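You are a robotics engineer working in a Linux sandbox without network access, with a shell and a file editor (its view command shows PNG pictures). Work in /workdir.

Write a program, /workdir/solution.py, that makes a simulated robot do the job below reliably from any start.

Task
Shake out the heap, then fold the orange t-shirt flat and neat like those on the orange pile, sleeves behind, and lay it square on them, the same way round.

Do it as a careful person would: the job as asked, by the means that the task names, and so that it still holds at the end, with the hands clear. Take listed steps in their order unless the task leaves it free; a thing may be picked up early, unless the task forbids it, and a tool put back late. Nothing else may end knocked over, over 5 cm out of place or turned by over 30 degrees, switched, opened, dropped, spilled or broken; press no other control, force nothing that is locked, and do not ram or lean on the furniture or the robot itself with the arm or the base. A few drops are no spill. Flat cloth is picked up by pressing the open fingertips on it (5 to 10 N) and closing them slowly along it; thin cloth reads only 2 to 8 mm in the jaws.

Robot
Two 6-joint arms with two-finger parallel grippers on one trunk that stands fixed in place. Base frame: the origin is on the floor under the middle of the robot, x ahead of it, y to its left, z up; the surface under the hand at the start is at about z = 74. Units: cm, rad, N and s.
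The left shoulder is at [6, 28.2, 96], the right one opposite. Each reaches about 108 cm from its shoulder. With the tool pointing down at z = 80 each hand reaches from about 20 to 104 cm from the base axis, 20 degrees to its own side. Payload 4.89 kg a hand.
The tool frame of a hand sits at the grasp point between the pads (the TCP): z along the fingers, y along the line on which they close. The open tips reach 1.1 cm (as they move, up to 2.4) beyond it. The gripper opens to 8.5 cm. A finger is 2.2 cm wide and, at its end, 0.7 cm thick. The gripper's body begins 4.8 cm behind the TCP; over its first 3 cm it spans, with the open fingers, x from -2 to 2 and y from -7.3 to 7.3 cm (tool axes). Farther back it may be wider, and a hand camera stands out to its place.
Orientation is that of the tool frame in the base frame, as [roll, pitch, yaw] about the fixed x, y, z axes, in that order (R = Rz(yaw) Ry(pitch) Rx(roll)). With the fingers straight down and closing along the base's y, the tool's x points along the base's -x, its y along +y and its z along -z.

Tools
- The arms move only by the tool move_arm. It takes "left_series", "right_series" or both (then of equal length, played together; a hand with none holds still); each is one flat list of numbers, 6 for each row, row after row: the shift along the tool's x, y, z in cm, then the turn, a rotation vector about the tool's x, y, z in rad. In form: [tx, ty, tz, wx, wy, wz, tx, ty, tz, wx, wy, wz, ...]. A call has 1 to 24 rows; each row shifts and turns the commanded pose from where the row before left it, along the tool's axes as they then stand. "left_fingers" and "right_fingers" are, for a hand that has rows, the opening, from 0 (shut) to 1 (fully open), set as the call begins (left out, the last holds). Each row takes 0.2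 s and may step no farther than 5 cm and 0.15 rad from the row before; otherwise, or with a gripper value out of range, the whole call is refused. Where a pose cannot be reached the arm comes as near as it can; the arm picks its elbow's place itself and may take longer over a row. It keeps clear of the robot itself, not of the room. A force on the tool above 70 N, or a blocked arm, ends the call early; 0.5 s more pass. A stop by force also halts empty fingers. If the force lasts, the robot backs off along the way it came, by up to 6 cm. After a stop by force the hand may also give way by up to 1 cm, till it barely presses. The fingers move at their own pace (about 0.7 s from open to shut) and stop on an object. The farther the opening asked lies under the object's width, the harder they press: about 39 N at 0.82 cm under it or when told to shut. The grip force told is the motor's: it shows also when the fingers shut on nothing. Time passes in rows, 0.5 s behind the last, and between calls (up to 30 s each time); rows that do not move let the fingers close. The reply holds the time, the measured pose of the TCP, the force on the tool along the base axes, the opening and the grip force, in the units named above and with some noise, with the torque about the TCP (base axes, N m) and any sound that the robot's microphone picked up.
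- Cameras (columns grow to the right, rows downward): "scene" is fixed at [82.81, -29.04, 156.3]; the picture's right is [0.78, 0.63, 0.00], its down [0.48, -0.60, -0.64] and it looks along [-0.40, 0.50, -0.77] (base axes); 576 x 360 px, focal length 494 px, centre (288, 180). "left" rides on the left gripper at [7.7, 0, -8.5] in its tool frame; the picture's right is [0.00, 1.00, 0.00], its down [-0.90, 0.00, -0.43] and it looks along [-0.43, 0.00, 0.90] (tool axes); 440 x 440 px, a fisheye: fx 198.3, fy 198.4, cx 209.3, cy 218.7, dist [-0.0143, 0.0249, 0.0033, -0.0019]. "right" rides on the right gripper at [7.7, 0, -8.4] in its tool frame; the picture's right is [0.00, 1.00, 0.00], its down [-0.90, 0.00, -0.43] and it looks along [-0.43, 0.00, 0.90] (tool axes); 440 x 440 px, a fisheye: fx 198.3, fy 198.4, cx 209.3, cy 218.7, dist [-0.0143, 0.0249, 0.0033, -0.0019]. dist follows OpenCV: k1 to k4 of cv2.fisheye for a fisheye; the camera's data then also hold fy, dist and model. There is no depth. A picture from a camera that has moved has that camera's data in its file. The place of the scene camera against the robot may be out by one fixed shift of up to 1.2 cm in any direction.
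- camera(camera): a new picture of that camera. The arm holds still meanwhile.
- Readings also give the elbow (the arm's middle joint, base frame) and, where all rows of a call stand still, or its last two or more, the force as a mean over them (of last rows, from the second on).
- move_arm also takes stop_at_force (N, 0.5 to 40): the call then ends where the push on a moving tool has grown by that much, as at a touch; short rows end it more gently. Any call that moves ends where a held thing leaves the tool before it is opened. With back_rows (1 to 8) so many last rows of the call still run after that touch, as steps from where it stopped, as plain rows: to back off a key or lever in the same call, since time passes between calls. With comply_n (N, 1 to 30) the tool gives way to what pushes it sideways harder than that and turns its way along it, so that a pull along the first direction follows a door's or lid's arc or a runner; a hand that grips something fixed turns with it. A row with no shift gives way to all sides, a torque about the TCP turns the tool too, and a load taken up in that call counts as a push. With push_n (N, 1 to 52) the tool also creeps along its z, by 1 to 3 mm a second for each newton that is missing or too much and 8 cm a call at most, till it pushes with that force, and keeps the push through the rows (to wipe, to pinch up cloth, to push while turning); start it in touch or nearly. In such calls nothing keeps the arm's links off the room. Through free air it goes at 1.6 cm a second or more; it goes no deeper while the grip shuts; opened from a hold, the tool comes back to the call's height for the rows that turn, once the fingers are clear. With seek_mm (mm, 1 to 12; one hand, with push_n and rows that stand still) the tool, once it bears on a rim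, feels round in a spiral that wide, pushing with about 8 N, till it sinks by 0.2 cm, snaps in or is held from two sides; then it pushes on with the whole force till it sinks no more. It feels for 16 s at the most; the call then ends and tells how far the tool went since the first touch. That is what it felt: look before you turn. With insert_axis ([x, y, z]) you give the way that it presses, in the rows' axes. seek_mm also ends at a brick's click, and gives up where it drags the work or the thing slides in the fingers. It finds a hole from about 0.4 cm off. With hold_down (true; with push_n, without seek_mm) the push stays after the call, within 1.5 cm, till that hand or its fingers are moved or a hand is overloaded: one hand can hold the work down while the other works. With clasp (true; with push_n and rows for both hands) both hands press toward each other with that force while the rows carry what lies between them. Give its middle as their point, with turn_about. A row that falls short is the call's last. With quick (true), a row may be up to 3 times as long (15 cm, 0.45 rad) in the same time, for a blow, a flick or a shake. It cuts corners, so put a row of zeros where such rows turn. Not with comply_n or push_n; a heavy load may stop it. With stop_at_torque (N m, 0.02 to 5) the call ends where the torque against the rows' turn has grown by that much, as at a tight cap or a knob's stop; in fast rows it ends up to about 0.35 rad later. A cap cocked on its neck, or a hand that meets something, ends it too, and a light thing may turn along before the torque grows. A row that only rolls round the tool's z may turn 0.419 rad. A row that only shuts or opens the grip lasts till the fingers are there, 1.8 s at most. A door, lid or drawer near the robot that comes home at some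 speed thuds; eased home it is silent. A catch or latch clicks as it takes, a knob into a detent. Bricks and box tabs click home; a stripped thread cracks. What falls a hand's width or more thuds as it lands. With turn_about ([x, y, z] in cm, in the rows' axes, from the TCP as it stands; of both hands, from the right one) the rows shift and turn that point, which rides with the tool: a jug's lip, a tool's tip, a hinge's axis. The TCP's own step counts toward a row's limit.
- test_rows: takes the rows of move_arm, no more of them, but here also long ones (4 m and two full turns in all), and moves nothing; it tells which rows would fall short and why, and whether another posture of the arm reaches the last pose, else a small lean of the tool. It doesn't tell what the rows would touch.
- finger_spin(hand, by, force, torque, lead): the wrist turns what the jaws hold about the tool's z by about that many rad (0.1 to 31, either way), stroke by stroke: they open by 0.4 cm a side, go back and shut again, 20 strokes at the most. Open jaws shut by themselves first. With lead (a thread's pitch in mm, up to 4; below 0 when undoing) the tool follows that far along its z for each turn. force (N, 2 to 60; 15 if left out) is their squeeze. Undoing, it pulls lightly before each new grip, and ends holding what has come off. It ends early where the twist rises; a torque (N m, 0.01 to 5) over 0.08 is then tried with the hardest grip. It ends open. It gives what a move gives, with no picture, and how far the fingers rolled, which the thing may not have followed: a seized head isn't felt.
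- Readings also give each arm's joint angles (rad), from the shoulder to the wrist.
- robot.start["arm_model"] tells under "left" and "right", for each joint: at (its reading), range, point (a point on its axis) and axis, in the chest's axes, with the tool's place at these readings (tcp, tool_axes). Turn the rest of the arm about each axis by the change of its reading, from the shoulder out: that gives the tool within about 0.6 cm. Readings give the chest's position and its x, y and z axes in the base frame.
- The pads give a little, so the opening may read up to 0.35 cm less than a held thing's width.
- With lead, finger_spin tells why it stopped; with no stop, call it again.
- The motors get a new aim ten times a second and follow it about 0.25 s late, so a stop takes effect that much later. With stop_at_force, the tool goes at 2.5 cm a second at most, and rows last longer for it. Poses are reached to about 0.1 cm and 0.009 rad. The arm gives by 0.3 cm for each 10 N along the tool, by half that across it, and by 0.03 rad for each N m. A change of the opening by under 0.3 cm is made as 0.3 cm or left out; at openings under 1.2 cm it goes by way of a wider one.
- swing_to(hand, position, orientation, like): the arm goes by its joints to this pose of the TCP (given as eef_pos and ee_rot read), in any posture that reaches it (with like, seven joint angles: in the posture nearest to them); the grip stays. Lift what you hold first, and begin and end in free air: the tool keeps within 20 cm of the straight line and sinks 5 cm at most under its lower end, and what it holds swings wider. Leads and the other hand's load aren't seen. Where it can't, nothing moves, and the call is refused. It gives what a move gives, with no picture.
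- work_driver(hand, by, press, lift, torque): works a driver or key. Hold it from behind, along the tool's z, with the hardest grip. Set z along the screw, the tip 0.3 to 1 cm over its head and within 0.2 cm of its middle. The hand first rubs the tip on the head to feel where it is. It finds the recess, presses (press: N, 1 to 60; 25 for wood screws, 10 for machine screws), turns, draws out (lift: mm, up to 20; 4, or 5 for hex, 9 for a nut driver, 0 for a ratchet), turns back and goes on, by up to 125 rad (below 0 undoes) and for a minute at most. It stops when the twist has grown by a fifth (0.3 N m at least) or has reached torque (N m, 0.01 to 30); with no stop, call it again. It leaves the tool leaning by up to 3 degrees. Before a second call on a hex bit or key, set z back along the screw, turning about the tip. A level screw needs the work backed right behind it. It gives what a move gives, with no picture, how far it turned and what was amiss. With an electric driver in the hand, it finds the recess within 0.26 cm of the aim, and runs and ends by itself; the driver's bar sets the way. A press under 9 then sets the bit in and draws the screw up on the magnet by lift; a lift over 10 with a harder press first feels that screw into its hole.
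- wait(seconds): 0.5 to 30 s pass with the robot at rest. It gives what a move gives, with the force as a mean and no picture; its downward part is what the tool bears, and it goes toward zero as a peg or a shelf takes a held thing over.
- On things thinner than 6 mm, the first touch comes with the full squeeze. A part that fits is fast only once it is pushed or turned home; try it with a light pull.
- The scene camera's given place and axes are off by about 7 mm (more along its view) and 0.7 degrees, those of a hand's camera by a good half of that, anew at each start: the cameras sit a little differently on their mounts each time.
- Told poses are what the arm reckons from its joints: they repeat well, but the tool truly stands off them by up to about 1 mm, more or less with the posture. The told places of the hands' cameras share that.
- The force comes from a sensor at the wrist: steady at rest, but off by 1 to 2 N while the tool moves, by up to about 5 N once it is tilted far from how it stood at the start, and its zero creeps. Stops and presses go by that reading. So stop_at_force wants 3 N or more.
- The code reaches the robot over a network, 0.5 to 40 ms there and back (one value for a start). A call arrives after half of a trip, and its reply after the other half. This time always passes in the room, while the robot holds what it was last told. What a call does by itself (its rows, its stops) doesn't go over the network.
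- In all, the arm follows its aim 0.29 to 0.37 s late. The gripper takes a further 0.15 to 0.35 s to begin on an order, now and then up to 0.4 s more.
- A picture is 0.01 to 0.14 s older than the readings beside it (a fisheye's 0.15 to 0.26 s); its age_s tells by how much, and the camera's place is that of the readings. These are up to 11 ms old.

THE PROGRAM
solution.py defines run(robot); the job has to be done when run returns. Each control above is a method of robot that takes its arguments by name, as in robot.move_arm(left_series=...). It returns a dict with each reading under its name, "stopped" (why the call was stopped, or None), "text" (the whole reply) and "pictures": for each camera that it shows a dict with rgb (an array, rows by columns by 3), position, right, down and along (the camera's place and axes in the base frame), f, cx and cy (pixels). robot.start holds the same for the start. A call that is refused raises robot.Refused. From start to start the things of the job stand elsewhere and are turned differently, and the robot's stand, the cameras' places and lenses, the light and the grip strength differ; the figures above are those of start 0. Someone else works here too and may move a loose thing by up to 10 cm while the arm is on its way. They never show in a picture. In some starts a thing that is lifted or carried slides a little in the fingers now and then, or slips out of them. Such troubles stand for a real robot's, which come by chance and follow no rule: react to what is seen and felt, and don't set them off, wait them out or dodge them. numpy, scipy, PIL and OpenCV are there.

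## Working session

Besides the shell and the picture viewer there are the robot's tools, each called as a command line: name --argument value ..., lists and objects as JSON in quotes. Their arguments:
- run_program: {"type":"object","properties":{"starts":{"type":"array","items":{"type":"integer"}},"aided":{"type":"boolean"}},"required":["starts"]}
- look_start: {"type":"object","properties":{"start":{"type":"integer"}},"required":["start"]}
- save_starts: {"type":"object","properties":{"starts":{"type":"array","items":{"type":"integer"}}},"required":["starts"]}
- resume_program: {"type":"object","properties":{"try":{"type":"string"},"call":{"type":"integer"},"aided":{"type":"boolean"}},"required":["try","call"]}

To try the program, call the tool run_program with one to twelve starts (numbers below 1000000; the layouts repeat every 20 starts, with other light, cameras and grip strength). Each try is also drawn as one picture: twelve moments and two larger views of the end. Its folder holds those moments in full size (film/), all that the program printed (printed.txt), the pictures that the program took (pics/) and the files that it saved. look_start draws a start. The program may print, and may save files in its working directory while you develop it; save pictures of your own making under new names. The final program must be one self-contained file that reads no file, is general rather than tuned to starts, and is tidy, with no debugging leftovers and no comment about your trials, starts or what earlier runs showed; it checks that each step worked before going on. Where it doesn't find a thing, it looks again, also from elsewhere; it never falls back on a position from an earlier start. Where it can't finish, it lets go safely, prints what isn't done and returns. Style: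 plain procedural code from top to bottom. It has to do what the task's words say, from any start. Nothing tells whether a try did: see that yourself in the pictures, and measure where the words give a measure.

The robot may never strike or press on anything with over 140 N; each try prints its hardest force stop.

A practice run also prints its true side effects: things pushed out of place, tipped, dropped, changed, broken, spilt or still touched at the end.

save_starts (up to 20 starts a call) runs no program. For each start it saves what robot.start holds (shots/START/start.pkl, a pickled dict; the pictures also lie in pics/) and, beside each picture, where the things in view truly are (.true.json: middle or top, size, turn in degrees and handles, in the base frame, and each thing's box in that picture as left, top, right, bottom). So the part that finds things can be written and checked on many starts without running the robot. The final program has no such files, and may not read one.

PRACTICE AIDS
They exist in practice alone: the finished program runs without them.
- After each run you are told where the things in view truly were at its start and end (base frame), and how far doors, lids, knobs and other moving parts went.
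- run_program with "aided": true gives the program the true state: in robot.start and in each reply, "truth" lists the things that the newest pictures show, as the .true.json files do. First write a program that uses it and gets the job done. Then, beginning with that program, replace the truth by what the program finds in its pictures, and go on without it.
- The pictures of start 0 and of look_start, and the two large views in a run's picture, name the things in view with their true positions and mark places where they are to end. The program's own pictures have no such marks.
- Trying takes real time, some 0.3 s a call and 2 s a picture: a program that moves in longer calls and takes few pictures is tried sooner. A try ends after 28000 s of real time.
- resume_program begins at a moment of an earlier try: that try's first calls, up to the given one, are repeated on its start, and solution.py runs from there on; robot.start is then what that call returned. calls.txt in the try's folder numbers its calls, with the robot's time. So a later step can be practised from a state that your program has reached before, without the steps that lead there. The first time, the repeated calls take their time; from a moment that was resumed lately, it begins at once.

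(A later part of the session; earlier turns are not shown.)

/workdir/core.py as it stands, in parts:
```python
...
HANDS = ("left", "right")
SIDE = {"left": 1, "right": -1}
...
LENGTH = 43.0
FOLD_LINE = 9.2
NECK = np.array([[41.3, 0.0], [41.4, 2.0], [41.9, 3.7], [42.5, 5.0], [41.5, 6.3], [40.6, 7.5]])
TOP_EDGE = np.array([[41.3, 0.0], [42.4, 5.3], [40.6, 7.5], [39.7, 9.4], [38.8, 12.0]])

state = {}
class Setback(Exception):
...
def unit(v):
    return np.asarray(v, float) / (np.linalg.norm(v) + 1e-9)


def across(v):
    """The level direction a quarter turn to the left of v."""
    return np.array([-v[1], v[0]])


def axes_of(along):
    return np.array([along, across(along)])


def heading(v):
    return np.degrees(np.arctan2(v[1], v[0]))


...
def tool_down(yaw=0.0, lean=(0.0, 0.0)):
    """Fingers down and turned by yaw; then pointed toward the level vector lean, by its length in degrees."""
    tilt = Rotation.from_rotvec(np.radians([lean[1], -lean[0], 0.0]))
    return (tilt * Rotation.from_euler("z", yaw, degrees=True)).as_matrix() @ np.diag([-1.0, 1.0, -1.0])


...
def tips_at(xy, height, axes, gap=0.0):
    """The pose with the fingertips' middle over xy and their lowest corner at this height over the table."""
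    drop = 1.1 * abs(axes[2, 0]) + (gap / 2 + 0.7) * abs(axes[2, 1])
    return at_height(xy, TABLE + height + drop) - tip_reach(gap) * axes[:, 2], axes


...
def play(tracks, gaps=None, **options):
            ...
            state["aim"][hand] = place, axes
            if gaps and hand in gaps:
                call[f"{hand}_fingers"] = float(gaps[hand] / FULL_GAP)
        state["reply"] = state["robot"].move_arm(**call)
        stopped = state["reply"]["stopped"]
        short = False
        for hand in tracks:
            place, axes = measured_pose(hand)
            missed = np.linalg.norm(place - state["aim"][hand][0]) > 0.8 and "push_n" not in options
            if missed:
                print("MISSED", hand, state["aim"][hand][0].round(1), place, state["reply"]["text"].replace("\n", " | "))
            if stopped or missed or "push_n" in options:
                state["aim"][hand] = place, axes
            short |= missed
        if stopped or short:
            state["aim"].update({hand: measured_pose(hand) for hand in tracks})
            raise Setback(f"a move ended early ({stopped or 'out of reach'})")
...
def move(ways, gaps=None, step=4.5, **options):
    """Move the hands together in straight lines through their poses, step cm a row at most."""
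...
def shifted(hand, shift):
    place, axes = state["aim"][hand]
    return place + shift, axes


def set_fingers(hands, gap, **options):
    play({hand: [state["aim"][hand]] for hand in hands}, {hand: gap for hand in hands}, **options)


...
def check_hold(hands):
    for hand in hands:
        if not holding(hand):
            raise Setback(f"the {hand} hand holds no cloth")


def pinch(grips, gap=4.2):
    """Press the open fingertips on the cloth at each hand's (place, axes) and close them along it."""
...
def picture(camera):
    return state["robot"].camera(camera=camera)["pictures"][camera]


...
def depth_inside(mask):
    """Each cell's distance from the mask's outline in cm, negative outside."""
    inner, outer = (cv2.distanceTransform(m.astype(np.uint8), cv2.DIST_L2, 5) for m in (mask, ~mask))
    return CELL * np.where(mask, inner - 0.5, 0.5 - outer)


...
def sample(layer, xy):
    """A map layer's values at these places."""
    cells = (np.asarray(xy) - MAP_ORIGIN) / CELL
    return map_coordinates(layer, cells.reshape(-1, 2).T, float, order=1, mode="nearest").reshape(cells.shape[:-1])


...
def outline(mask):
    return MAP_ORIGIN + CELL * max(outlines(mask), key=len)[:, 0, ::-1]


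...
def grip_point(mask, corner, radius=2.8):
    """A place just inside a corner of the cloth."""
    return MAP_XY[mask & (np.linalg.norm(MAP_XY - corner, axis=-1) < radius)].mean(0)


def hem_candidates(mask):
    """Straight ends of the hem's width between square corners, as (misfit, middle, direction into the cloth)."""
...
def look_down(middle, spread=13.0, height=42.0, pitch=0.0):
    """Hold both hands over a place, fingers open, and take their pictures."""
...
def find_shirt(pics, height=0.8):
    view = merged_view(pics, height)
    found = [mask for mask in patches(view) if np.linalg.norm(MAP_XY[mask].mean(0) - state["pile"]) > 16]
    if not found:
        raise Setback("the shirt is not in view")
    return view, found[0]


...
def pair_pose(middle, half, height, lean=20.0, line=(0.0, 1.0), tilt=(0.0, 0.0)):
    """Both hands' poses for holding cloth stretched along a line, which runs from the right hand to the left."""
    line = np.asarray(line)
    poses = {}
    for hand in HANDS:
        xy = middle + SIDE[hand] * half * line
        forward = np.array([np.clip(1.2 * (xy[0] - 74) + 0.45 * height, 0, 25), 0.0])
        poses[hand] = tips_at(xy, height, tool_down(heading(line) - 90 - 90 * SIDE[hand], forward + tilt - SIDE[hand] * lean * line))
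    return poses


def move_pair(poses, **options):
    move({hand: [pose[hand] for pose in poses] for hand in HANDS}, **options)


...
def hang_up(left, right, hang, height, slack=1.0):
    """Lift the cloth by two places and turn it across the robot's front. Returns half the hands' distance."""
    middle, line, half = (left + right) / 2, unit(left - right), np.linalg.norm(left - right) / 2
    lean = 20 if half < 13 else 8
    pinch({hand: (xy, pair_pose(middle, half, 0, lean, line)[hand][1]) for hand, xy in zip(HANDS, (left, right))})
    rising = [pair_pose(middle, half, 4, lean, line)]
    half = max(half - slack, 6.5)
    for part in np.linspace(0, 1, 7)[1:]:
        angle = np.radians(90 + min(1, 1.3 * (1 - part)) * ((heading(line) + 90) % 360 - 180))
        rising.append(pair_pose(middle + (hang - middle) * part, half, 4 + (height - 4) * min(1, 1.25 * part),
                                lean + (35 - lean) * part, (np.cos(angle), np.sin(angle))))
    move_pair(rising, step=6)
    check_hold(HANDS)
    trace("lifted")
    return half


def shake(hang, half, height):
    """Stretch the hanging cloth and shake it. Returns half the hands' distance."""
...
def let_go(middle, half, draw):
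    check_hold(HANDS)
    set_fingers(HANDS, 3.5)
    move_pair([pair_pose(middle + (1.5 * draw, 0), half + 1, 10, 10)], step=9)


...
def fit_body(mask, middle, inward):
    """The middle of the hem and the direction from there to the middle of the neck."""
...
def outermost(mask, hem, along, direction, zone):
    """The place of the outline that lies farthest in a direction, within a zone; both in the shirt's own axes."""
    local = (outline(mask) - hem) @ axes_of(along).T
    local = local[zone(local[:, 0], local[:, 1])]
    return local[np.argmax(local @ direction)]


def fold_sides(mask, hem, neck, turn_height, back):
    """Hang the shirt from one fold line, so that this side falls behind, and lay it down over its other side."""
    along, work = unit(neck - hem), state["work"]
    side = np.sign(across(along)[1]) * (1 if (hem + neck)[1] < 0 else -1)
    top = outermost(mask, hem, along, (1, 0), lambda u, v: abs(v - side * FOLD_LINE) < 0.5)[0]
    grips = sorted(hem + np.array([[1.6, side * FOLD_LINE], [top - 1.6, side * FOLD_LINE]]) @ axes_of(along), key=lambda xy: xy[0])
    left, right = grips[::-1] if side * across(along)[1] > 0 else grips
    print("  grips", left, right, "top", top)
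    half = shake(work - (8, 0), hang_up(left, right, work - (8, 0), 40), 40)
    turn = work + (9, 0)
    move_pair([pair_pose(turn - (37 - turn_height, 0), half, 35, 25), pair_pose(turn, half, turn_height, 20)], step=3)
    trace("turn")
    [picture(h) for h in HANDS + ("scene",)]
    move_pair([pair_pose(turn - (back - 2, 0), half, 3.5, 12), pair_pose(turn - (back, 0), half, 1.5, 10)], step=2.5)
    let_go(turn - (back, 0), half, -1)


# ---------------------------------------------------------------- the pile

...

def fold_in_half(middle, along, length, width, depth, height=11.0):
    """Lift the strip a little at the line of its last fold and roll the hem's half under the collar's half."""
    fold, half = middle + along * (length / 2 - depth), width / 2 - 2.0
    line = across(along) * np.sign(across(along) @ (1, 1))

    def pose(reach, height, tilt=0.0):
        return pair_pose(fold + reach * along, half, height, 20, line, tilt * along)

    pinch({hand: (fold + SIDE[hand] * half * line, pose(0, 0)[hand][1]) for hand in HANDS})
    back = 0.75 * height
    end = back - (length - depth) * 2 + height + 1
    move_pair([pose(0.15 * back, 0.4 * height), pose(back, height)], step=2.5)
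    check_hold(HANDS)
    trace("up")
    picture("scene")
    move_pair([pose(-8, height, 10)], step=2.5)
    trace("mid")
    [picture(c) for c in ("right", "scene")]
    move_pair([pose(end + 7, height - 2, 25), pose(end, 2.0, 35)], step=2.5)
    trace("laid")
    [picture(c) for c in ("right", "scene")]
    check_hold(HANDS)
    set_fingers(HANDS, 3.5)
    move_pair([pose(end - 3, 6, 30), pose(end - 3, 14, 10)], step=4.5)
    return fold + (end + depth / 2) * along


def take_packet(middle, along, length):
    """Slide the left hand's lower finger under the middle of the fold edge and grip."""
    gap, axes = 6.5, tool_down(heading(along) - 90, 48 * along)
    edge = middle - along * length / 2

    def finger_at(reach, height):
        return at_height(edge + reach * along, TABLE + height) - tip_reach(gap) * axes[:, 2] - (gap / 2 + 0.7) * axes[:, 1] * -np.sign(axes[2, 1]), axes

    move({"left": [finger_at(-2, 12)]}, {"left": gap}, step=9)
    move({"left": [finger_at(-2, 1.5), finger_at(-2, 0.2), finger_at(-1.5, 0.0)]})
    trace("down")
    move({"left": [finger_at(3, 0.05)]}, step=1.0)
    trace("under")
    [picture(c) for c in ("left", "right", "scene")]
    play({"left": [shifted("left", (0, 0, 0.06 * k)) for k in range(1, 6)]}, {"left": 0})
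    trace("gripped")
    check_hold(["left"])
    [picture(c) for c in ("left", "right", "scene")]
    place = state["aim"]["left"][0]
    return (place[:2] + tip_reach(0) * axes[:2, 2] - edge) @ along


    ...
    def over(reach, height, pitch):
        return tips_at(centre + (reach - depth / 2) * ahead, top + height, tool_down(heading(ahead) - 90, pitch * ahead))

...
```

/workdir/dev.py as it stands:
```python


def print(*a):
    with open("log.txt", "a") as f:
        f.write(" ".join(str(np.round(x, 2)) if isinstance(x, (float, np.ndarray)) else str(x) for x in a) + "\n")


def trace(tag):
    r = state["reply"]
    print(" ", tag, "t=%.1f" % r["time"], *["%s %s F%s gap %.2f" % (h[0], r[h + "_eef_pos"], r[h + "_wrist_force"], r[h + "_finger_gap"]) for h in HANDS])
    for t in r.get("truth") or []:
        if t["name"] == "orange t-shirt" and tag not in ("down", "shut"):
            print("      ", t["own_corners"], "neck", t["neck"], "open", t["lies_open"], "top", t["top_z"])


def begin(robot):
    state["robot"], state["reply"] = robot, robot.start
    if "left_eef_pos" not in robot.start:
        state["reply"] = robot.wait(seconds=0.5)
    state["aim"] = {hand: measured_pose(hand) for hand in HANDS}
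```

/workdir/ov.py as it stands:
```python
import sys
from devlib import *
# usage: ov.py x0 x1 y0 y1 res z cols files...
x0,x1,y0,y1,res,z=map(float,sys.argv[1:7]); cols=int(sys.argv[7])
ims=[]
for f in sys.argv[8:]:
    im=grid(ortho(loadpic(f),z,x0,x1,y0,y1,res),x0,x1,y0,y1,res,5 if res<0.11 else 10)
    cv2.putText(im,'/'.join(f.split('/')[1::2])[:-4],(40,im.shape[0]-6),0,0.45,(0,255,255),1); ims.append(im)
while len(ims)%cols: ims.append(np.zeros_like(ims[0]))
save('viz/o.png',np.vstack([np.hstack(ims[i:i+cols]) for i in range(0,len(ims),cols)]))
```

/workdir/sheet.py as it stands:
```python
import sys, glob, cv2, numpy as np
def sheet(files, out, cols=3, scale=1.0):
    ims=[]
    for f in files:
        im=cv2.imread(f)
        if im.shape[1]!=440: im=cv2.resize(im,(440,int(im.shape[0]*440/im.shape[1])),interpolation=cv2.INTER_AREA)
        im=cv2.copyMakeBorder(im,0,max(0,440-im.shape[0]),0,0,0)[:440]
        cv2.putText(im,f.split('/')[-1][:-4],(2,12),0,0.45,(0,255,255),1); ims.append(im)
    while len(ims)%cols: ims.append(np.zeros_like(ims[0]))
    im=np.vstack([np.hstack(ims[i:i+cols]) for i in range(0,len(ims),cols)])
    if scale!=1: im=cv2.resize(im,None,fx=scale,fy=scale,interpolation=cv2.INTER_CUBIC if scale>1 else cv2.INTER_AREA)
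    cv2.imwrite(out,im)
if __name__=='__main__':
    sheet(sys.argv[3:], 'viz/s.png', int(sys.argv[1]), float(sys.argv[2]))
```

View /workdir/viz/o.png

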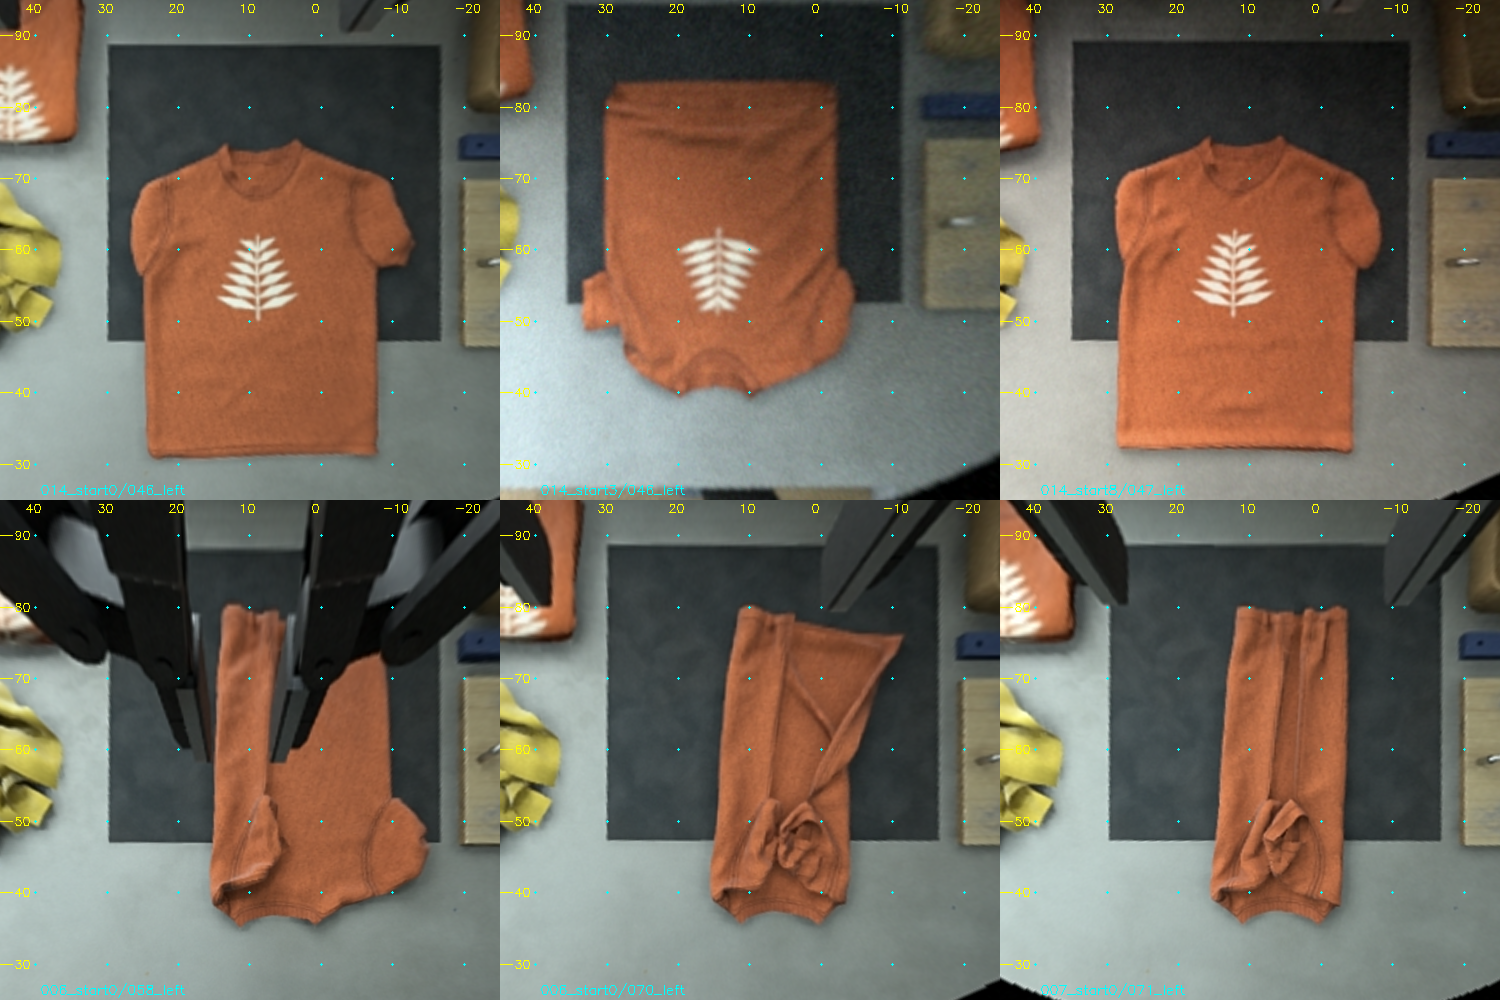

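```bash
cd /workdir && cp core.py core_v1.py && python3 - <<'E'
s=open('core.py').read()
s=s.replace('''> 0.8 and "push_n" not in options''','''> 1.5 and "push_n" not in options''')
s=s.replace('''tool_down(heading(line) - 90 - 90 * SIDE[hand], forward''','''tool_down(heading(line) + state["grip_yaw"][hand], forward''')
s=s.replace('''def move_pair(poses, **options):''','''def pinch_pair(left, right):
    """Pinch the cloth at two places, across the line between them. Returns that line's middle, half length and direction."""
    middle, line, half = (left + right) / 2, unit(left - right), np.linalg.norm(left - right) / 2
    outward = {"left": 180, "right": 0}
    state["grip_yaw"] = {hand: yaw + 180 * (np.cos(np.radians(heading(line) + yaw)) < -0.6) for hand, yaw in outward.items()}
    poses = pair_pose(middle, half, 0, pinch_lean(half), line)
    pinch({hand: (xy, poses[hand][1]) for hand, xy in zip(HANDS, (left, right))})
    return middle, half, line


def pinch_lean(half):
    return 20 if half < 13 else 8


def move_pair(poses, **options):''')
s=s.replace('''    middle, line, half = (left + right) / 2, unit(left - right), np.linalg.norm(left - right) / 2
    lean = 20 if half < 13 else 8
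    pinch({hand: (xy, pair_pose(middle, half, 0, lean, line)[hand][1]) for hand, xy in zip(HANDS, (left, right))})
''','''    middle, half, line = pinch_pair(left, right)
    lean = pinch_lean(half)
''')
a=s.index('def fold_sides'); b=s.index('# ---------------------------------------------------------------- the pile')
s=s[:a]+'''def fold_first_side(mask, hem, neck):
    """Hang the shirt from one fold line, so that this side falls behind, and draw it face down over the table.

    Returns the direction in which the hands drew.
    """
    along, work = unit(neck - hem), state["work"]
    side = np.sign(across(along)[1]) * (1 if (hem + neck)[1] < 0 else -1)
    top = outermost(mask, hem, along, (1, 0), lambda u, v: abs(v - side * FOLD_LINE) < 0.5)[0]
    left, right = hem + np.array([[1.6, side * FOLD_LINE], [top - 1.6, side * FOLD_LINE]]) @ axes_of(along)
    ahead = np.array([-side, 0.0])
    half = shake(work - 8 * ahead, hang_up(left, right, work - 8 * ahead, 40), 40)
    move_pair([pair_pose(work + x * ahead, half, height, lean, tilt=-tilt * ahead)
               for x, height, lean, tilt in ((-20, 37, 28, 0), (-16, 30, 25, 0), (9, 5, 15, 20), (13, 1.2, 10, 25))], step=3.5)
    let_go(work + 13 * ahead, half, -side)
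    return ahead


def fit_folded_side(mask, ahead):
    """The hem's end of the first fold, the axes along and away from that fold, and its distance from the neck's middle."""
    depth, edge = depth_inside(mask), outline(mask)

    def frame(turn):
        return np.array([[np.sin(turn), -np.cos(turn)], [-ahead[0] * np.cos(turn), -ahead[0] * np.sin(turn)]])

    shape = np.array([[u, 0] for u in range(3, 37, 3)] + [[0, w] for w in range(3, 22, 3)])
    guess = [ahead[0] * np.percentile(edge @ ahead, 90), np.percentile(edge[:, 1], 92), 0.01]
    fit = least_squares(lambda p: sample(depth, p[:2] + shape @ frame(p[2])), guess, loss="soft_l1", f_scale=0.3)
    corner, axes = fit.x[:2], frame(fit.x[2])
    neck = np.vstack([NECK, NECK[1:] * (1, -1)])
    fits = [least_squares(lambda p: sample(depth, corner + (neck + p) @ axes), [0.1, w], loss="soft_l1", f_scale=0.3)
            for w in (7, 9.3, 11.5)]
    best = min(fits, key=lambda fit: fit.cost)
    print("  fold fit", fit.x, "misfit %.2f" % abs(fit.fun).mean(), "neck", best.x, "misfit %.2f" % abs(best.fun).mean())
    return corner, axes, best.x[1]


def turn_over(grips, ends, over, rest, lean=0.0):
    """Pinch the cloth at each hand's grip and carry it in an arc to its end, in the direction over."""
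    line = across(over) * np.sign(across(over) @ (grips["left"] - grips["right"]))
    yaw = {hand: (heading(line) + 90 - 45 * SIDE[hand] * (abs(line[1]) > 0.7)) % 180 - 90 + 45 * SIDE[hand] * (abs(line[1]) > 0.7) for hand in HANDS}
    yaw = {hand: (heading(line) + 90 + 45 * SIDE[hand]) % 180 - 90 - 45 * SIDE[hand] for hand in HANDS}

    def axes(hand, part):
        return tool_down(yaw[hand], -35 * part * over - lean * SIDE[hand] * line)

    pinch({hand: (grips[hand], axes(hand, 0)) for hand in HANDS}, 3.6)
    ways = {}
    for hand in HANDS:
        span = ends[hand] - grips[hand]
        ways[hand] = [tips_at(grips[hand] + span * (1 - np.cos(np.pi * part)) / 2,
                              0.4 + (rest[hand] - 0.4) * part + 0.33 * np.linalg.norm(span) * np.sin(np.pi * part), axes(hand, part))
                      for part in np.linspace(0, 1, 13)[1:]]
    move(ways, step=3.5)
    check_hold(HANDS)
    trace("over")
    [picture(c) for c in ("right", "scene")]
    set_fingers(HANDS, 3.0)
    move({hand: [shifted(hand, (*1.5 * over, 3)), shifted(hand, (*2.0 * over, 10))] for hand in HANDS})


def fold_second_side(mask, ahead):
    """Turn the other side over onto the back, by its hem corner and its sleeve."""
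    corner, axes, neck = fit_folded_side(mask, ahead)
    width = np.clip(2 * neck, 18.0, 19.6)
    local = (outline(mask) - corner) @ axes.T
    hem_edge = np.percentile(local[local[:, 0] < 6, 1], 90)
    tip = local[np.argmax(local @ (0.5, 1))]
    sleeve = (grip_point(mask, corner + tip @ axes, 3.2) - corner) @ axes.T
    places = {"left": np.array([1.8, hem_edge - 1.2]), "right": sleeve}
    print("  width", width, "hem", places["left"], "tip", tip, "sleeve", sleeve)
    turn_over({hand: corner + place @ axes for hand, place in places.items()},
              {hand: corner + (place[0], 2 * width + 2.0 - place[1]) @ axes for hand, place in places.items()},
              -axes[1], {"left": 2.0, "right": 3.0})


def fold_in_half(mask):
    """Turn the hem over onto the collar."""
    middle, size, turn = cv2.minAreaRect(outline(mask).astype(np.float32))
    along = axes_of((np.cos(np.radians(turn)), np.sin(np.radians(turn))))[np.argmax(size)]
    along *= -np.sign(along[1])
    axes = axes_of(along)
    local = (outline(mask) - middle) @ axes.T
    top, hem = local[:, 0].max(), np.median(local[(local[:, 0] < 0) & (abs(local[:, 1]) < 6), 0])
    low, high = np.percentile(local[local[:, 0] < hem + 5, 1], [8, 92])
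    chest = np.mean(np.percentile(local[abs(local[:, 0] - top + 9) < 4, 1], [10, 90]))
    print("  strip", size, "hem", hem, low, high, "top", top, "chest", chest)
    start, half = hem + 1.6, (high - low) / 2 - 2.4
    end = 2 * (top - PACKET_LENGTH) - start - 2.5
    side = {"left": 1, "right": -1}
    turn_over({hand: middle + (start, (low + high) / 2 + side[hand] * half) @ axes for hand in HANDS},
              {hand: middle + (end, chest + side[hand] * half) @ axes for hand in HANDS}, along, {"left": 3.5, "right": 3.5}, 20)
    return along


'''+s[b:]
a=s.index('def fold_in_half(middle'); b=s.index('def take_packet')
s=s[:a]+s[b:]
s=s.replace('FOLD_LINE = 9.2\n','FOLD_LINE = 9.2\nPACKET_LENGTH = 22.5\n')
s=s.replace('''    yaw = {hand: (heading(line) + 90 - 45 * SIDE[hand] * (abs(line[1]) > 0.7)) % 180 - 90 + 45 * SIDE[hand] * (abs(line[1]) > 0.7) for hand in HANDS}\n''','')
open('core.py','w').write(s)
E
cat > m4.py <<'E'


def run(robot):
    begin(robot)
    state["pile"], state["work"] = np.array([87.0, 42.6]), np.array([55.0, 8.0])
    view, mask = find_shirt([picture(h) for h in HANDS])
    _, middle, inward, p, q = hem_candidates(mask)[0]
    ahead = fold_first_side(mask, *fit_body(mask, middle, inward))
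    view, mask = find_shirt(look_down(state["work"], height=38))
    trace("side1")
    fold_second_side(mask, ahead)
    view, mask = find_shirt(look_down(state["work"] + 4 * ahead, height=36), 1.2)
    trace("side2")
    fold_in_half(mask)
    view, mask = find_shirt(look_down(state["work"] + 4 * ahead - (0, 10), height=32), 2.5)
    print("PACKET", cv2.minAreaRect(outline(mask).astype(np.float32)))
    trace("packet")
E
cat core.py dev.py m4.py > solution.py; cat mock.py t3.py; cat kin.py | head -70
```

```text
"""Dry run: integrates rows, checks reach, replays given pictures."""
import numpy as np, pickle, itertools
from scipy.spatial.transform import Rotation as Rot
import kin
from devlib import loadpic
class Mock:
    class Refused(Exception): pass
    def __init__(s, pics, taut=20, start=0, check=True):
        s.start=pickle.load(open(f'shots/{start}/start.pkl','rb')); s.t=0; s.taut=taut; s.check=check
        s.pose={h:(np.array(s.start[h+'_eef_pos'],float),Rot.from_euler('xyz',s.start[h+'_ee_rot']).as_matrix()) for h in ('left','right')}
        s.q={h:None for h in s.pose}; s.gap={h:8.5 for h in s.pose}
        s.pics={h:[p for p in pics if h in p] for h in ('left','right','scene')}; s.n=0
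    def reply(s):
        r={'time':s.t,'stopped':None,'text':''}
        d=np.linalg.norm(s.pose['left'][0]-s.pose['right'][0])/2
        for h,(p,R) in s.pose.items():
            r[h+'_eef_pos']=p.round(2).tolist(); r[h+'_ee_rot']=Rot.from_matrix(R).as_euler('xyz').tolist()
            r[h+'_wrist_force']=[0,(1 if h=='right' else -1)*max(0,d-s.taut)*2.5,0]; r[h+'_finger_gap']=max(s.gap[h],0.4)
        return r
    def wait(s,seconds): s.t+=seconds; return s.reply()
    def camera(s,camera):
        l=s.pics[camera]; f=l.pop(0) if len(l)>1 else l[0]
        return {'pictures':{camera:loadpic(f)}}
    def move_arm(s,quick=False,**k):
        s.n+=1; n=0; tr={}
        for h in s.pose:
            if h+'_series' not in k: continue
            rows=np.reshape(k[h+'_series'],(-1,6)); n=len(rows); assert n<=24
            p,R=s.pose[h]; bad=[]; tr[h]=[]
            for i,r in enumerate(rows):
                assert np.linalg.norm(r[:3])<=(15 if quick else 5) and np.linalg.norm(r[3:])<=(0.45 if quick else 0.15),(h,i,r)
                p=p+R@r[:3]; R=R@Rot.from_rotvec(r[3:]).as_matrix(); tr[h].append((p,R))
                if s.check:
                    q,e=kin.ik(h,p,R,s.q[h]); s.q[h]=q
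                    if e>0.05: bad.append((i,p.round(0).tolist(),round(e,1)))
            if bad: print('UNREACHABLE call',s.n,h,bad[:2],len(bad))
            s.pose[h]=(p,R)
            if h+'_fingers' in k: assert 0<=k[h+'_fingers']<=1; s.gap[h]=8.5*k[h+'_fingers']
        for i in range(n):
            c=[(tr[h][i] if h in tr else s.pose[h]) for h in s.pose]
            pts=[np.array([p+R@o for o in ((0,0,0),(0,5,-6),(0,-5,-6),(8,0,-9),(0,0,-12),(0,0,-20))]) for p,R in c]
            d=np.linalg.norm(pts[0][:,None]-pts[1][None],axis=-1).min()
            if d<9: print('CLOSE call',s.n,i,round(d,1)); break
        s.t+=0.2*n+0.5+(1 if 'push_n' in k else 0)
        return s.reply()
import solution as S, numpy as np, builtins
from mock import Mock
from devlib import loadpic
S.trace=lambda t:0; S.print=builtins.print
for work,d,(c,yaw) in (((55,8),1,((85.9,42.6),0)),((58,-2),-1,((89.6,36.8),-12)),((60,14),1,((93.3,50),10)),((60,14),-1,((95,38),-10))):
    r=Mock(['runs/011_start0/pics/006_left.png'],15); S.begin(r); S.state['pile']=np.array(c); S.state['work']=work=np.array(work,float)
    S.picture=lambda c:0
    print(work,d)
    S.look_down(work)
    S.fold_in_half(work-(3,0),np.array([0,d]),43,18.9,22.5)
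    S.look_down(work+(8,0),height=34)
    S.move({"right": [(np.array([62.0, -14.0, 90.0]), S.tool_down(90, (10, 50)))]}, step=10)
    S.lay_on_pile(work+(8,0),np.array([1.,0]),22.5,(np.array(c),np.array([np.cos(np.radians(yaw)),np.sin(np.radians(yaw))]),22.9,18.9),4.2)
import numpy as np, pickle
from scipy.spatial.transform import Rotation as Rot
from scipy.optimize import least_squares
from base import down
M=pickle.load(open('shots/0/start.pkl','rb'))['arm_model']
IDX=[0,1,3,4,5,6]
def fk(hand,q,points=False):
    m=M[hand]; R=np.eye(3); t=np.zeros(3); pts=[]
    for j,i in enumerate(IDX):
        a=np.array(m['axis'][i]); a/=np.linalg.norm(a); p=np.array(m['point'][i])
        pts.append(R@p+t+[0,0,96])
        Q=Rot.from_rotvec(a*(q[j]-m['at'][i])).as_matrix()
        t=t+R@(p-Q@p); R=R@Q
    out=(R@np.array(m['tcp'])+t+[0,0,96], R@np.array(m['tool_axes']).T)
    return out+(pts,) if points else out
def ik(hand,p,R,q0=None):
    m=M[hand]
    if q0 is None: q0=np.array(m['at'])[IDX]
    lo=np.array(m['range'])[IDX,0]; hi=np.array(m['range'])[IDX,1]
    def f(q):
        a,A=fk(hand,q); return np.r_[a-p,20*Rot.from_matrix(A.T@R).as_rotvec()]
    r=least_squares(f,np.clip(q0,lo+1e-3,hi-1e-3),bounds=(lo,hi))
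    return r.x,np.linalg.norm(r.fun)
```

resume_program --try "014_start0" --call 37 --aided true

```text
start 0: the program crashed; ended at 117 s after 32 calls; force stops 0; side effects: te shirt is still touched; picture: runs/019_start0/film.png
truly, at the start (base frame, cm): orange t-shirt middle [54.8, 1.5, 77.6], its own corners (two of the hem, then the upper outer ends) [[48.8, 1.3, 74.4], [54.5, 1.8, 74.3], [58.2, -7.8, 74.3], [50.5, 8.6, 74.3]], the middle of its top edge [63.2, 0.1, 74.4], 19% lying open; clamp board middle [58.5, -33.5, 76.9], turned -90.0 degrees; blue clamp bar middle [74.7, -33.5, 74.7], turned -90.0 degrees; black knob nut middle [63.0, -52.7, 74.8], turned 90.0 degrees; yellow napkin middle [57.4, 45.8, 76.1], its own corners [[53.3, 51.2, 74.0], [49.5, 39.9, 75.0], [55.0, 38.0, 74.1], [69.3, 56.1, 74.1]], 26% lying open; round blue block middle [55.0, -53.5, 74.8], turned 90.0 degrees; black knob nut middle [69.5, -52.7, 74.8], turned 90.0 degrees; shallow wooden tray middle [89.2, -34.4, 76.2], turned -94.0 degrees; folded orange t-shirt middle [85.9, 42.6, 77.1], turned -90.0 degrees
truly, at the end (base frame, cm): orange t-shirt middle [59.7, 0.0, 76.9], its own corners (two of the hem, then the upper outer ends) [[58.7, -4.0, 84.9], [62.7, -2.3, 86.1], [55.6, -2.2, 75.7], [63.5, -2.2, 77.1]], the middle of its top edge [60.5, -11.0, 74.4], 25% lying open; clamp board middle [58.5, -33.5, 76.9], turned -90.0 degrees; blue clamp bar middle [74.7, -33.5, 74.7], turned -90.0 degrees; shallow wooden tray middle [89.2, -34.4, 76.2], turned -94.0 degrees
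Traceback (most recent call last):
  File "solution.py", line 725, in run
    fold_in_half(mask)
    ~~~~~~~~~~~~^^^^^^
  File "solution.py", line 593, in fold_in_half
    turn_over({hand: middle + (start, (low + high) / 2 + side[hand] * half) @ axes for hand in HANDS},
    ~~~~~~~~~^^^^^^^^^^^^^^^^^^^^^^^^^^^^^^^^^^^^^^^^^^^^^^^^^^^^^^^^^^^^^^^^^^^^^^^^^^^^^^^^^^^^^^^^^
  File "solution.py", line 556, in turn_over
    move(ways, step=3.5)
    ~~~~^^^^^^^^^^^^^^^^
  File "solution.py", line 137, in move
    play({hand: [(row[:3], tool_down(row[3], row[4:])) for start, end, count in zip(stop, stop[1:], counts)
    ~~~~^^^^^^^^^^^^^^^^^^^^^^^^^^^^^^^^^^^^^^^^^^^^^^^^^^^^^^^^^^^^^^^^^^^^^^^^^^^^^^^^^^^^^^^^^^^^^^^^^^^
  File "solution.py", line 116, in play
    raise Setback(f"a move ended early ({stopped or 'out of reach'})")
<run_path>.Setback: a move ended early (out of reach)
```

```bash
cd /workdir && cat runs/019_start0/log.txt; python3 sheet.py 4 0.9 $(ls runs/019_start0/pics/*.png | tail -n +3)
```

```text
  fit hem [3.179e+01 8.190e+00 2.000e-02 1.596e+01] neck shift [ 1.14 -0.45] misfit 0.20
  down t=63.0 l [33.4, -1.08, 76.68] F[0.2, -0.1, 0.8] gap 4.25 r [72.3, -0.52, 76.77] F[-0.3, -0.4, 1.4] gap 4.25
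  shut t=68.7 l [33.44, -1.04, 76.72] F[0.7, -0.9, 4.7] gap 0.33 r [72.32, -0.52, 76.86] F[-0.6, 1.1, 5.6] gap 0.41
  lifted t=72.6 l [47.02, 27.49, 116.47] F[-0.6, -0.9, 0.0] gap 0.33 r [47.17, -11.41, 116.44] F[-1.1, 0.2, 1.2] gap 0.41
       [[48.7, 28.1, 90.9], [44.2, 27.1, 111.7], [44.8, -5.1, 102.5], [46.1, -4.9, 82.8]] neck [47.6, -12.2, 107.5] open 0.15 top 116.4
  half 19.9 pull 1.4
  half 21.6 pull 9.1
  shaken t=76.9 l [47.02, 29.17, 116.46] F[-0.7, -2.1, -0.3] gap 0.33 r [47.16, -13.1, 116.48] F[-1.4, 0.9, 0.0] gap 0.37
       [[48.4, 28.0, 90.5], [44.8, 28.2, 110.8], [44.2, -4.3, 103.4], [46.4, -4.6, 82.8]] neck [47.7, -13.4, 107.0] open 0.12 top 116.4
  side1 t=87.1 l [63.53, 20.87, 111.78] F[-0.1, 0.0, -0.3] gap 8.51 r [63.62, -4.86, 111.87] F[-1.0, -0.4, 0.5] gap 8.51
       [[44.8, 28.9, 74.3], [63.4, 28.9, 76.0], [56.1, -4.4, 75.9], [36.9, -4.4, 74.1]] neck [60.9, -13.2, 74.4] open 0.74 top 76.5
  fold fit [69.8  28.85 -0.  ] misfit 0.12 neck [1.51 8.56] misfit 0.17
  width 18.0 hem [ 1.8  24.09] tip [33.   33.15] sleeve [32.6  31.46]
  down t=91.2 l [45.68, 27.21, 76.68] F[-0.8, -1.2, 5.0] gap 3.59 r [38.16, -3.72, 76.68] F[-0.3, 0.1, 1.4] gap 3.63
  shut t=97.0 l [45.68, 27.18, 76.68] F[-0.6, -0.5, 6.6] gap 0.30 r [38.24, -3.71, 76.63] F[-0.9, -0.1, 6.1] gap 0.41
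  over t=100.1 l [57.22, 27.1, 78.21] F[-0.2, 0.5, 1.7] gap 0.30 r [64.4, -3.6, 79.08] F[0.1, -1.8, 3.0] gap 0.30
       [[55.6, 28.8, 76.1], [61.5, 29.4, 76.0], [55.9, -3.4, 76.0], [62.9, -4.3, 77.1]] neck [60.1, -12.4, 74.4] open 0.49 top 78.7
  side2 t=105.7 l [67.47, 20.94, 109.85] F[0.1, -0.2, -0.2] gap 8.51 r [67.64, -4.81, 109.66] F[-0.7, -0.4, 0.7] gap 8.51
       [[57.8, 28.5, 76.9], [61.5, 29.4, 76.0], [55.5, -3.5, 75.8], [63.2, -4.0, 77.1]] neck [60.1, -12.4, 74.4] open 0.49 top 77.2
  strip (18.457468032836914, 43.47571563720703) hem -21.29 -7.52 9.05 top 21.74 chest -0.08
  down t=109.1 l [66.44, 27.65, 77.0] F[-1.4, 0.5, 8.1] gap 3.66 r [52.9, 27.43, 77.02] F[-0.1, 1.6, 7.4] gap 3.59
  shut t=112.3 l [66.56, 27.64, 77.16] F[-0.2, 0.1, 6.8] gap 0.52 r [52.86, 27.39, 77.13] F[-0.1, 0.9, 7.2] gap 0.48
MISSED left [66.6 -9.  80.1] [66.4  -4.96 86.45] time: 116.8 | left_eef_pos: [66.4, -4.96, 86.45] | left_ee_rot: [2.644, -0.334, -3.03] | left_wrist_force: [0.5, 0.7, 1.5] | left_torque: [-0.23, -0.02, 0.07] | left_finger_gap: 0.52 | left_grasp_force: 24.0 | left_joint angles: [0.548, 1.353, 0.0, 0.051, 0.843, 1.772, 0.634] | left_elbow: [41.0, 19.8, 105.21] | left hand out of reach, approached as far as the arm can: row 19 (row 19: joint 3 at its end (1 is at the shoulder); short by 1.8 cm and 0.017 rad) | right_eef_pos: [53.33, -6.75, 85.17] | right_ee_rot: [2.609, 0.332, 3.081] | right_wrist_force: [-0.8, 1.3, -0.2] | right_torque: [-0.08, -0.11, -0.03] | right_finger_gap: 0.44 | right_grasp_force: 23.5 | right_joint angles: [0.237, 0.41, 0.0, 2.244, 3.128, 1.155, 0.309] | right_elbow: [22.29, -37.29, 134.99] | left joints allow a turn about the tool's z of: [3.665, -2.269] | right joints allow a turn about the tool's z of: [2.618, -3.316] | chest position: [-0.0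, 0.01, 95.98] | chest axes: [[1.0, -0.0001, 0.0], [0.0001, 1.0, 0.0], [0.0, 0.0, 1.0]]
MISSED right [53.3 -9.4 80.1] [53.33 -6.75 85.17] time: 116.8 | left_eef_pos: [66.4, -4.96, 86.45] | left_ee_rot: [2.644, -0.334, -3.03] | left_wrist_force: [0.5, 0.7, 1.5] | left_torque: [-0.23, -0.02, 0.07] | left_finger_gap: 0.52 | left_grasp_force: 24.0 | left_joint angles: [0.548, 1.353, 0.0, 0.051, 0.843, 1.772, 0.634] | left_elbow: [41.0, 19.8, 105.21] | left hand out of reach, approached as far as the arm can: row 19 (row 19: joint 3 at its end (1 is at the shoulder); short by 1.8 cm and 0.017 rad) | right_eef_pos: [53.33, -6.75, 85.17] | right_ee_rot: [2.609, 0.332, 3.081] | right_wrist_force: [-0.8, 1.3, -0.2] | right_torque: [-0.08, -0.11, -0.03] | right_finger_gap: 0.44 | right_grasp_force: 23.5 | right_joint angles: [0.237, 0.41, 0.0, 2.244, 3.128, 1.155, 0.309] | right_elbow: [22.29, -37.29, 134.99] | left joints allow a turn about the tool's z of: [3.665, -2.269] | right joints allow a turn about the tool's z of: [2.618, -3.316] | chest position: [-0.0, 0.01, 95.98] | chest axes: [[1.0, -0.0001, 0.0], [0.0001, 1.0, 0.0], [0.0, 0.0, 1.0]]
```

View /workdir/viz/s.png

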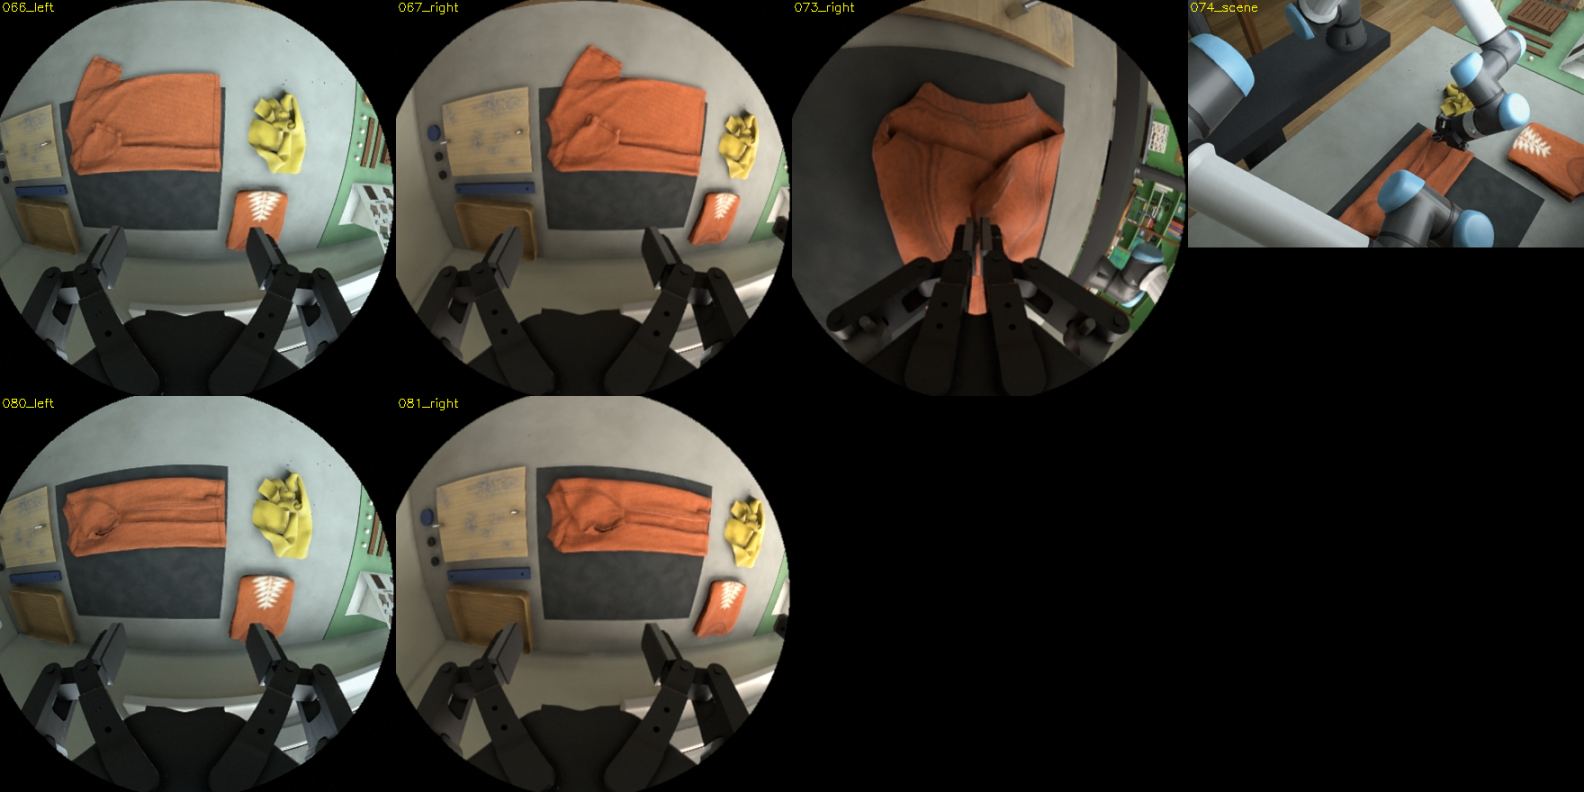

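```bash
cd /workdir && python3 ov.py 30 80 -20 35 0.075 75.0 2 runs/019_start0/pics/066_left.png runs/019_start0/pics/067_right.png runs/019_start0/pics/080_left.png runs/019_start0/pics/081_right.png; cut -c1-60 runs/019_start0/calls.txt | tail -34 | tr '\n' ';'
```

```text
36 58.3 s move_arm;37 59.2 s move_arm;38 59.2 s camera;39 59.2 s camera;40 61.5 s move_arm;41 63.0 s move_arm;42 68.7 s move_arm;43 72.6 s move_arm;44 73.5 s move_arm;45 74.4 s move_arm;46 76.9 s move_arm;47 81.6 s move_arm;48 83.1 s move_arm;49 84.2 s move_arm;50 86.2 s move_arm;51 87.1 s move_arm;52 87.2 s camera;53 87.2 s camera;54 89.8 s move_arm;55 91.2 s move_arm;56 97.0 s move_arm;57 100.1 s move_arm;58 100.1 s camera;59 100.1 s camera;60 101.6 s move_arm;61 102.9 s move_arm;62 104.8 s move_arm;63 105.7 s move_arm;64 105.7 s camera;65 105.8 s camera;66 107.6 s move_arm;67 109.1 s move_arm;68 112.3 s move_arm;69 116.8 s move_arm;
```

View /workdir/viz/o.png

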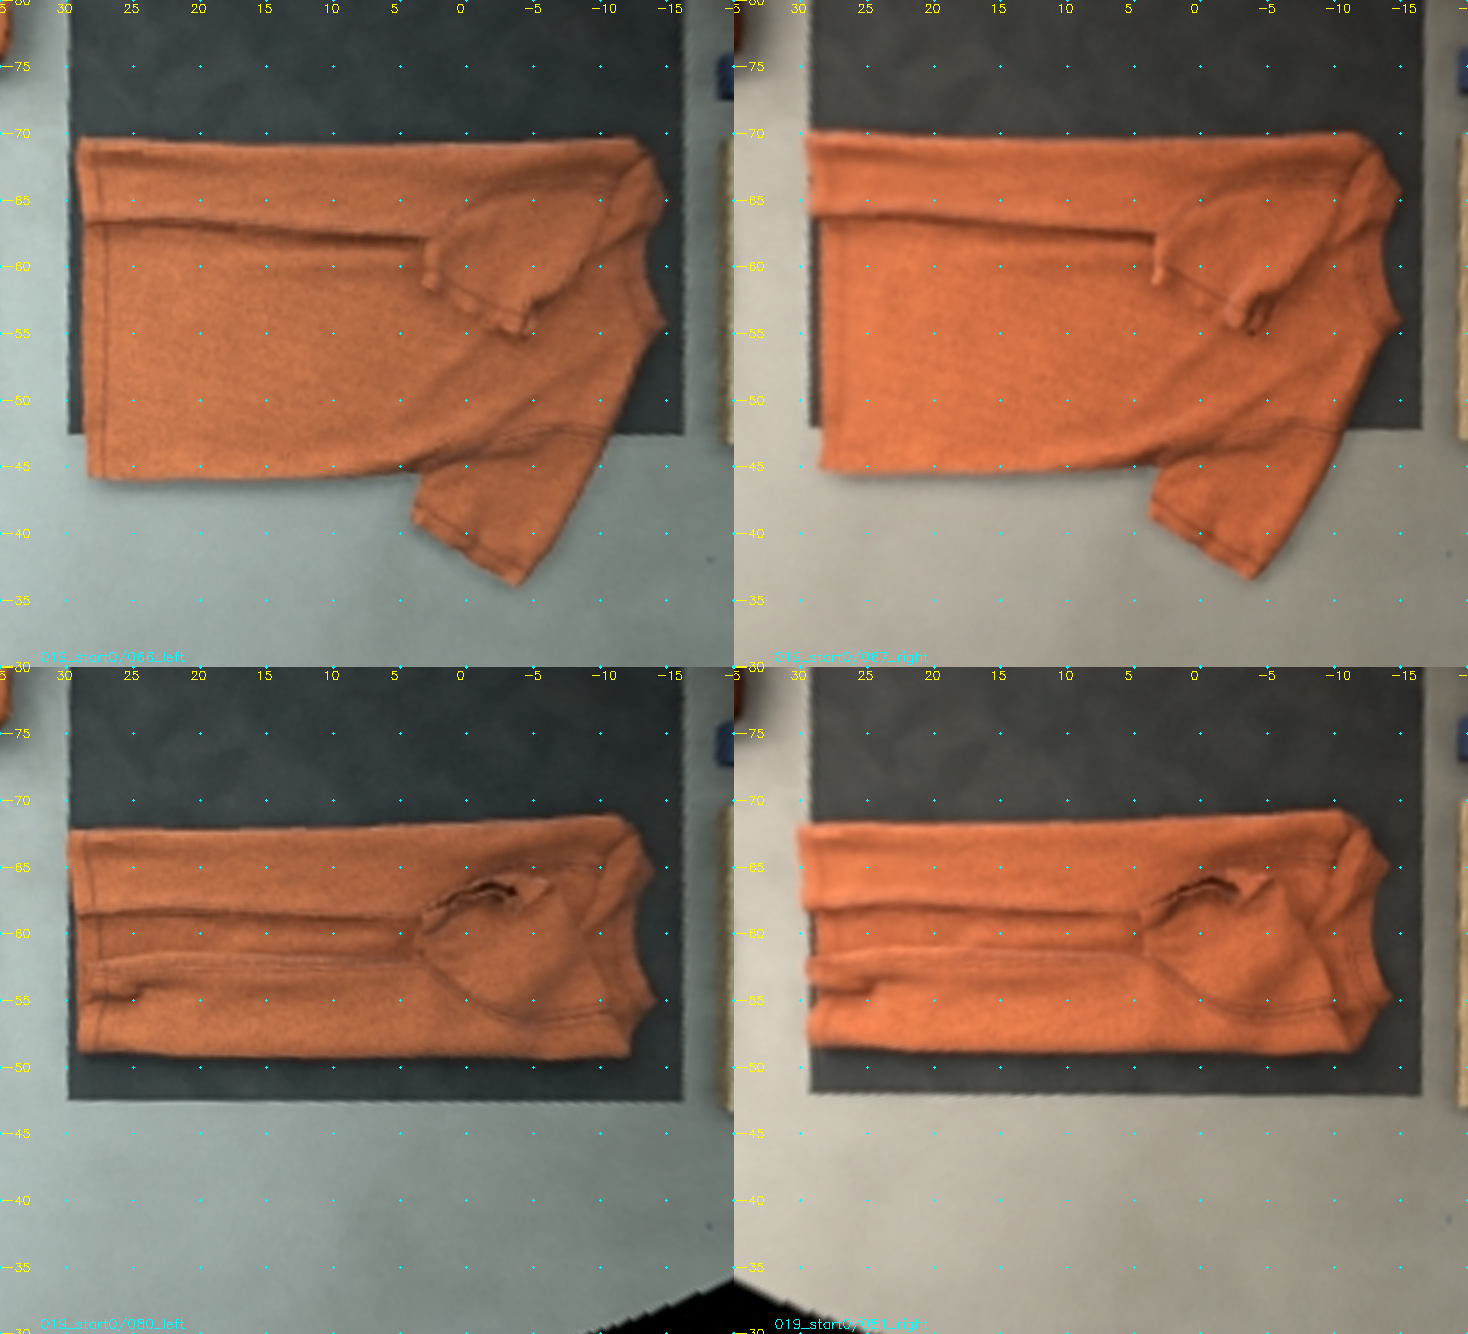

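```bash
cd /workdir
cat > t5.py <<'E'
import solution as S, numpy as np, kin
def margin(hand,pose):
    q,e=kin.ik(hand,*pose); return (q[2] if e<0.05 else -e)
for xc in (50,54):
  for wy in (-2,6,14):
    for far in ('left','right'):
        out=[]
        for lean_far,lean_near,tilt in ((20,20,35),(5,30,35),(5,30,20)):
            m=[]
            for h in S.HANDS:
                x=xc+(6.7 if h==far else -6.7); l=np.array([-lean_far if h==far else lean_near,0.])
                m.append(min(margin(h,S.tips_at((x,y),z,S.tool_down(0,l+(0,t)))) for y,z,t in ((wy+20,0.4,0),(wy+20,13,0),(wy+1,14,tilt/2),(wy-17,3,tilt),(wy-19,13,tilt))))
            out.append(np.round(m,2).tolist())
        print(xc,wy,far,out)
E
python3 t5.py
```

```text
50 -2 left [[-5.97, 1.6], [-3.14, 1.67], [0.21, 1.67]]
50 -2 right [[0.84, 0.72], [0.97, 1.02], [1.26, 1.02]]
50 6 left [[-2.05, 1.33], [0.38, 1.41], [0.82, 1.41]]
50 6 right [[1.22, -0.28], [1.32, 0.65], [1.55, 0.65]]
50 14 left [[0.53, 1.01], [0.88, 1.09], [1.13, 1.09]]
50 14 right [[1.51, -3.85], [1.6, -1.22], [1.8, -1.22]]
54 -2 left [[-7.43, 1.54], [-4.46, 1.61], [-1.17, 1.61]]
54 -2 right [[0.76, 0.48], [0.91, 0.88], [1.21, 0.88]]
54 6 left [[-3.66, 1.27], [-0.56, 1.35], [0.64, 1.35]]
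54 6 right [[1.16, -1.88], [1.27, 0.43], [1.5, 0.43]]
54 14 left [[0.08, 0.93], [0.72, 1.02], [1.0, 1.02]]
54 14 right [[1.45, -5.36], [1.55, -2.64], [1.75, -2.64]]
```

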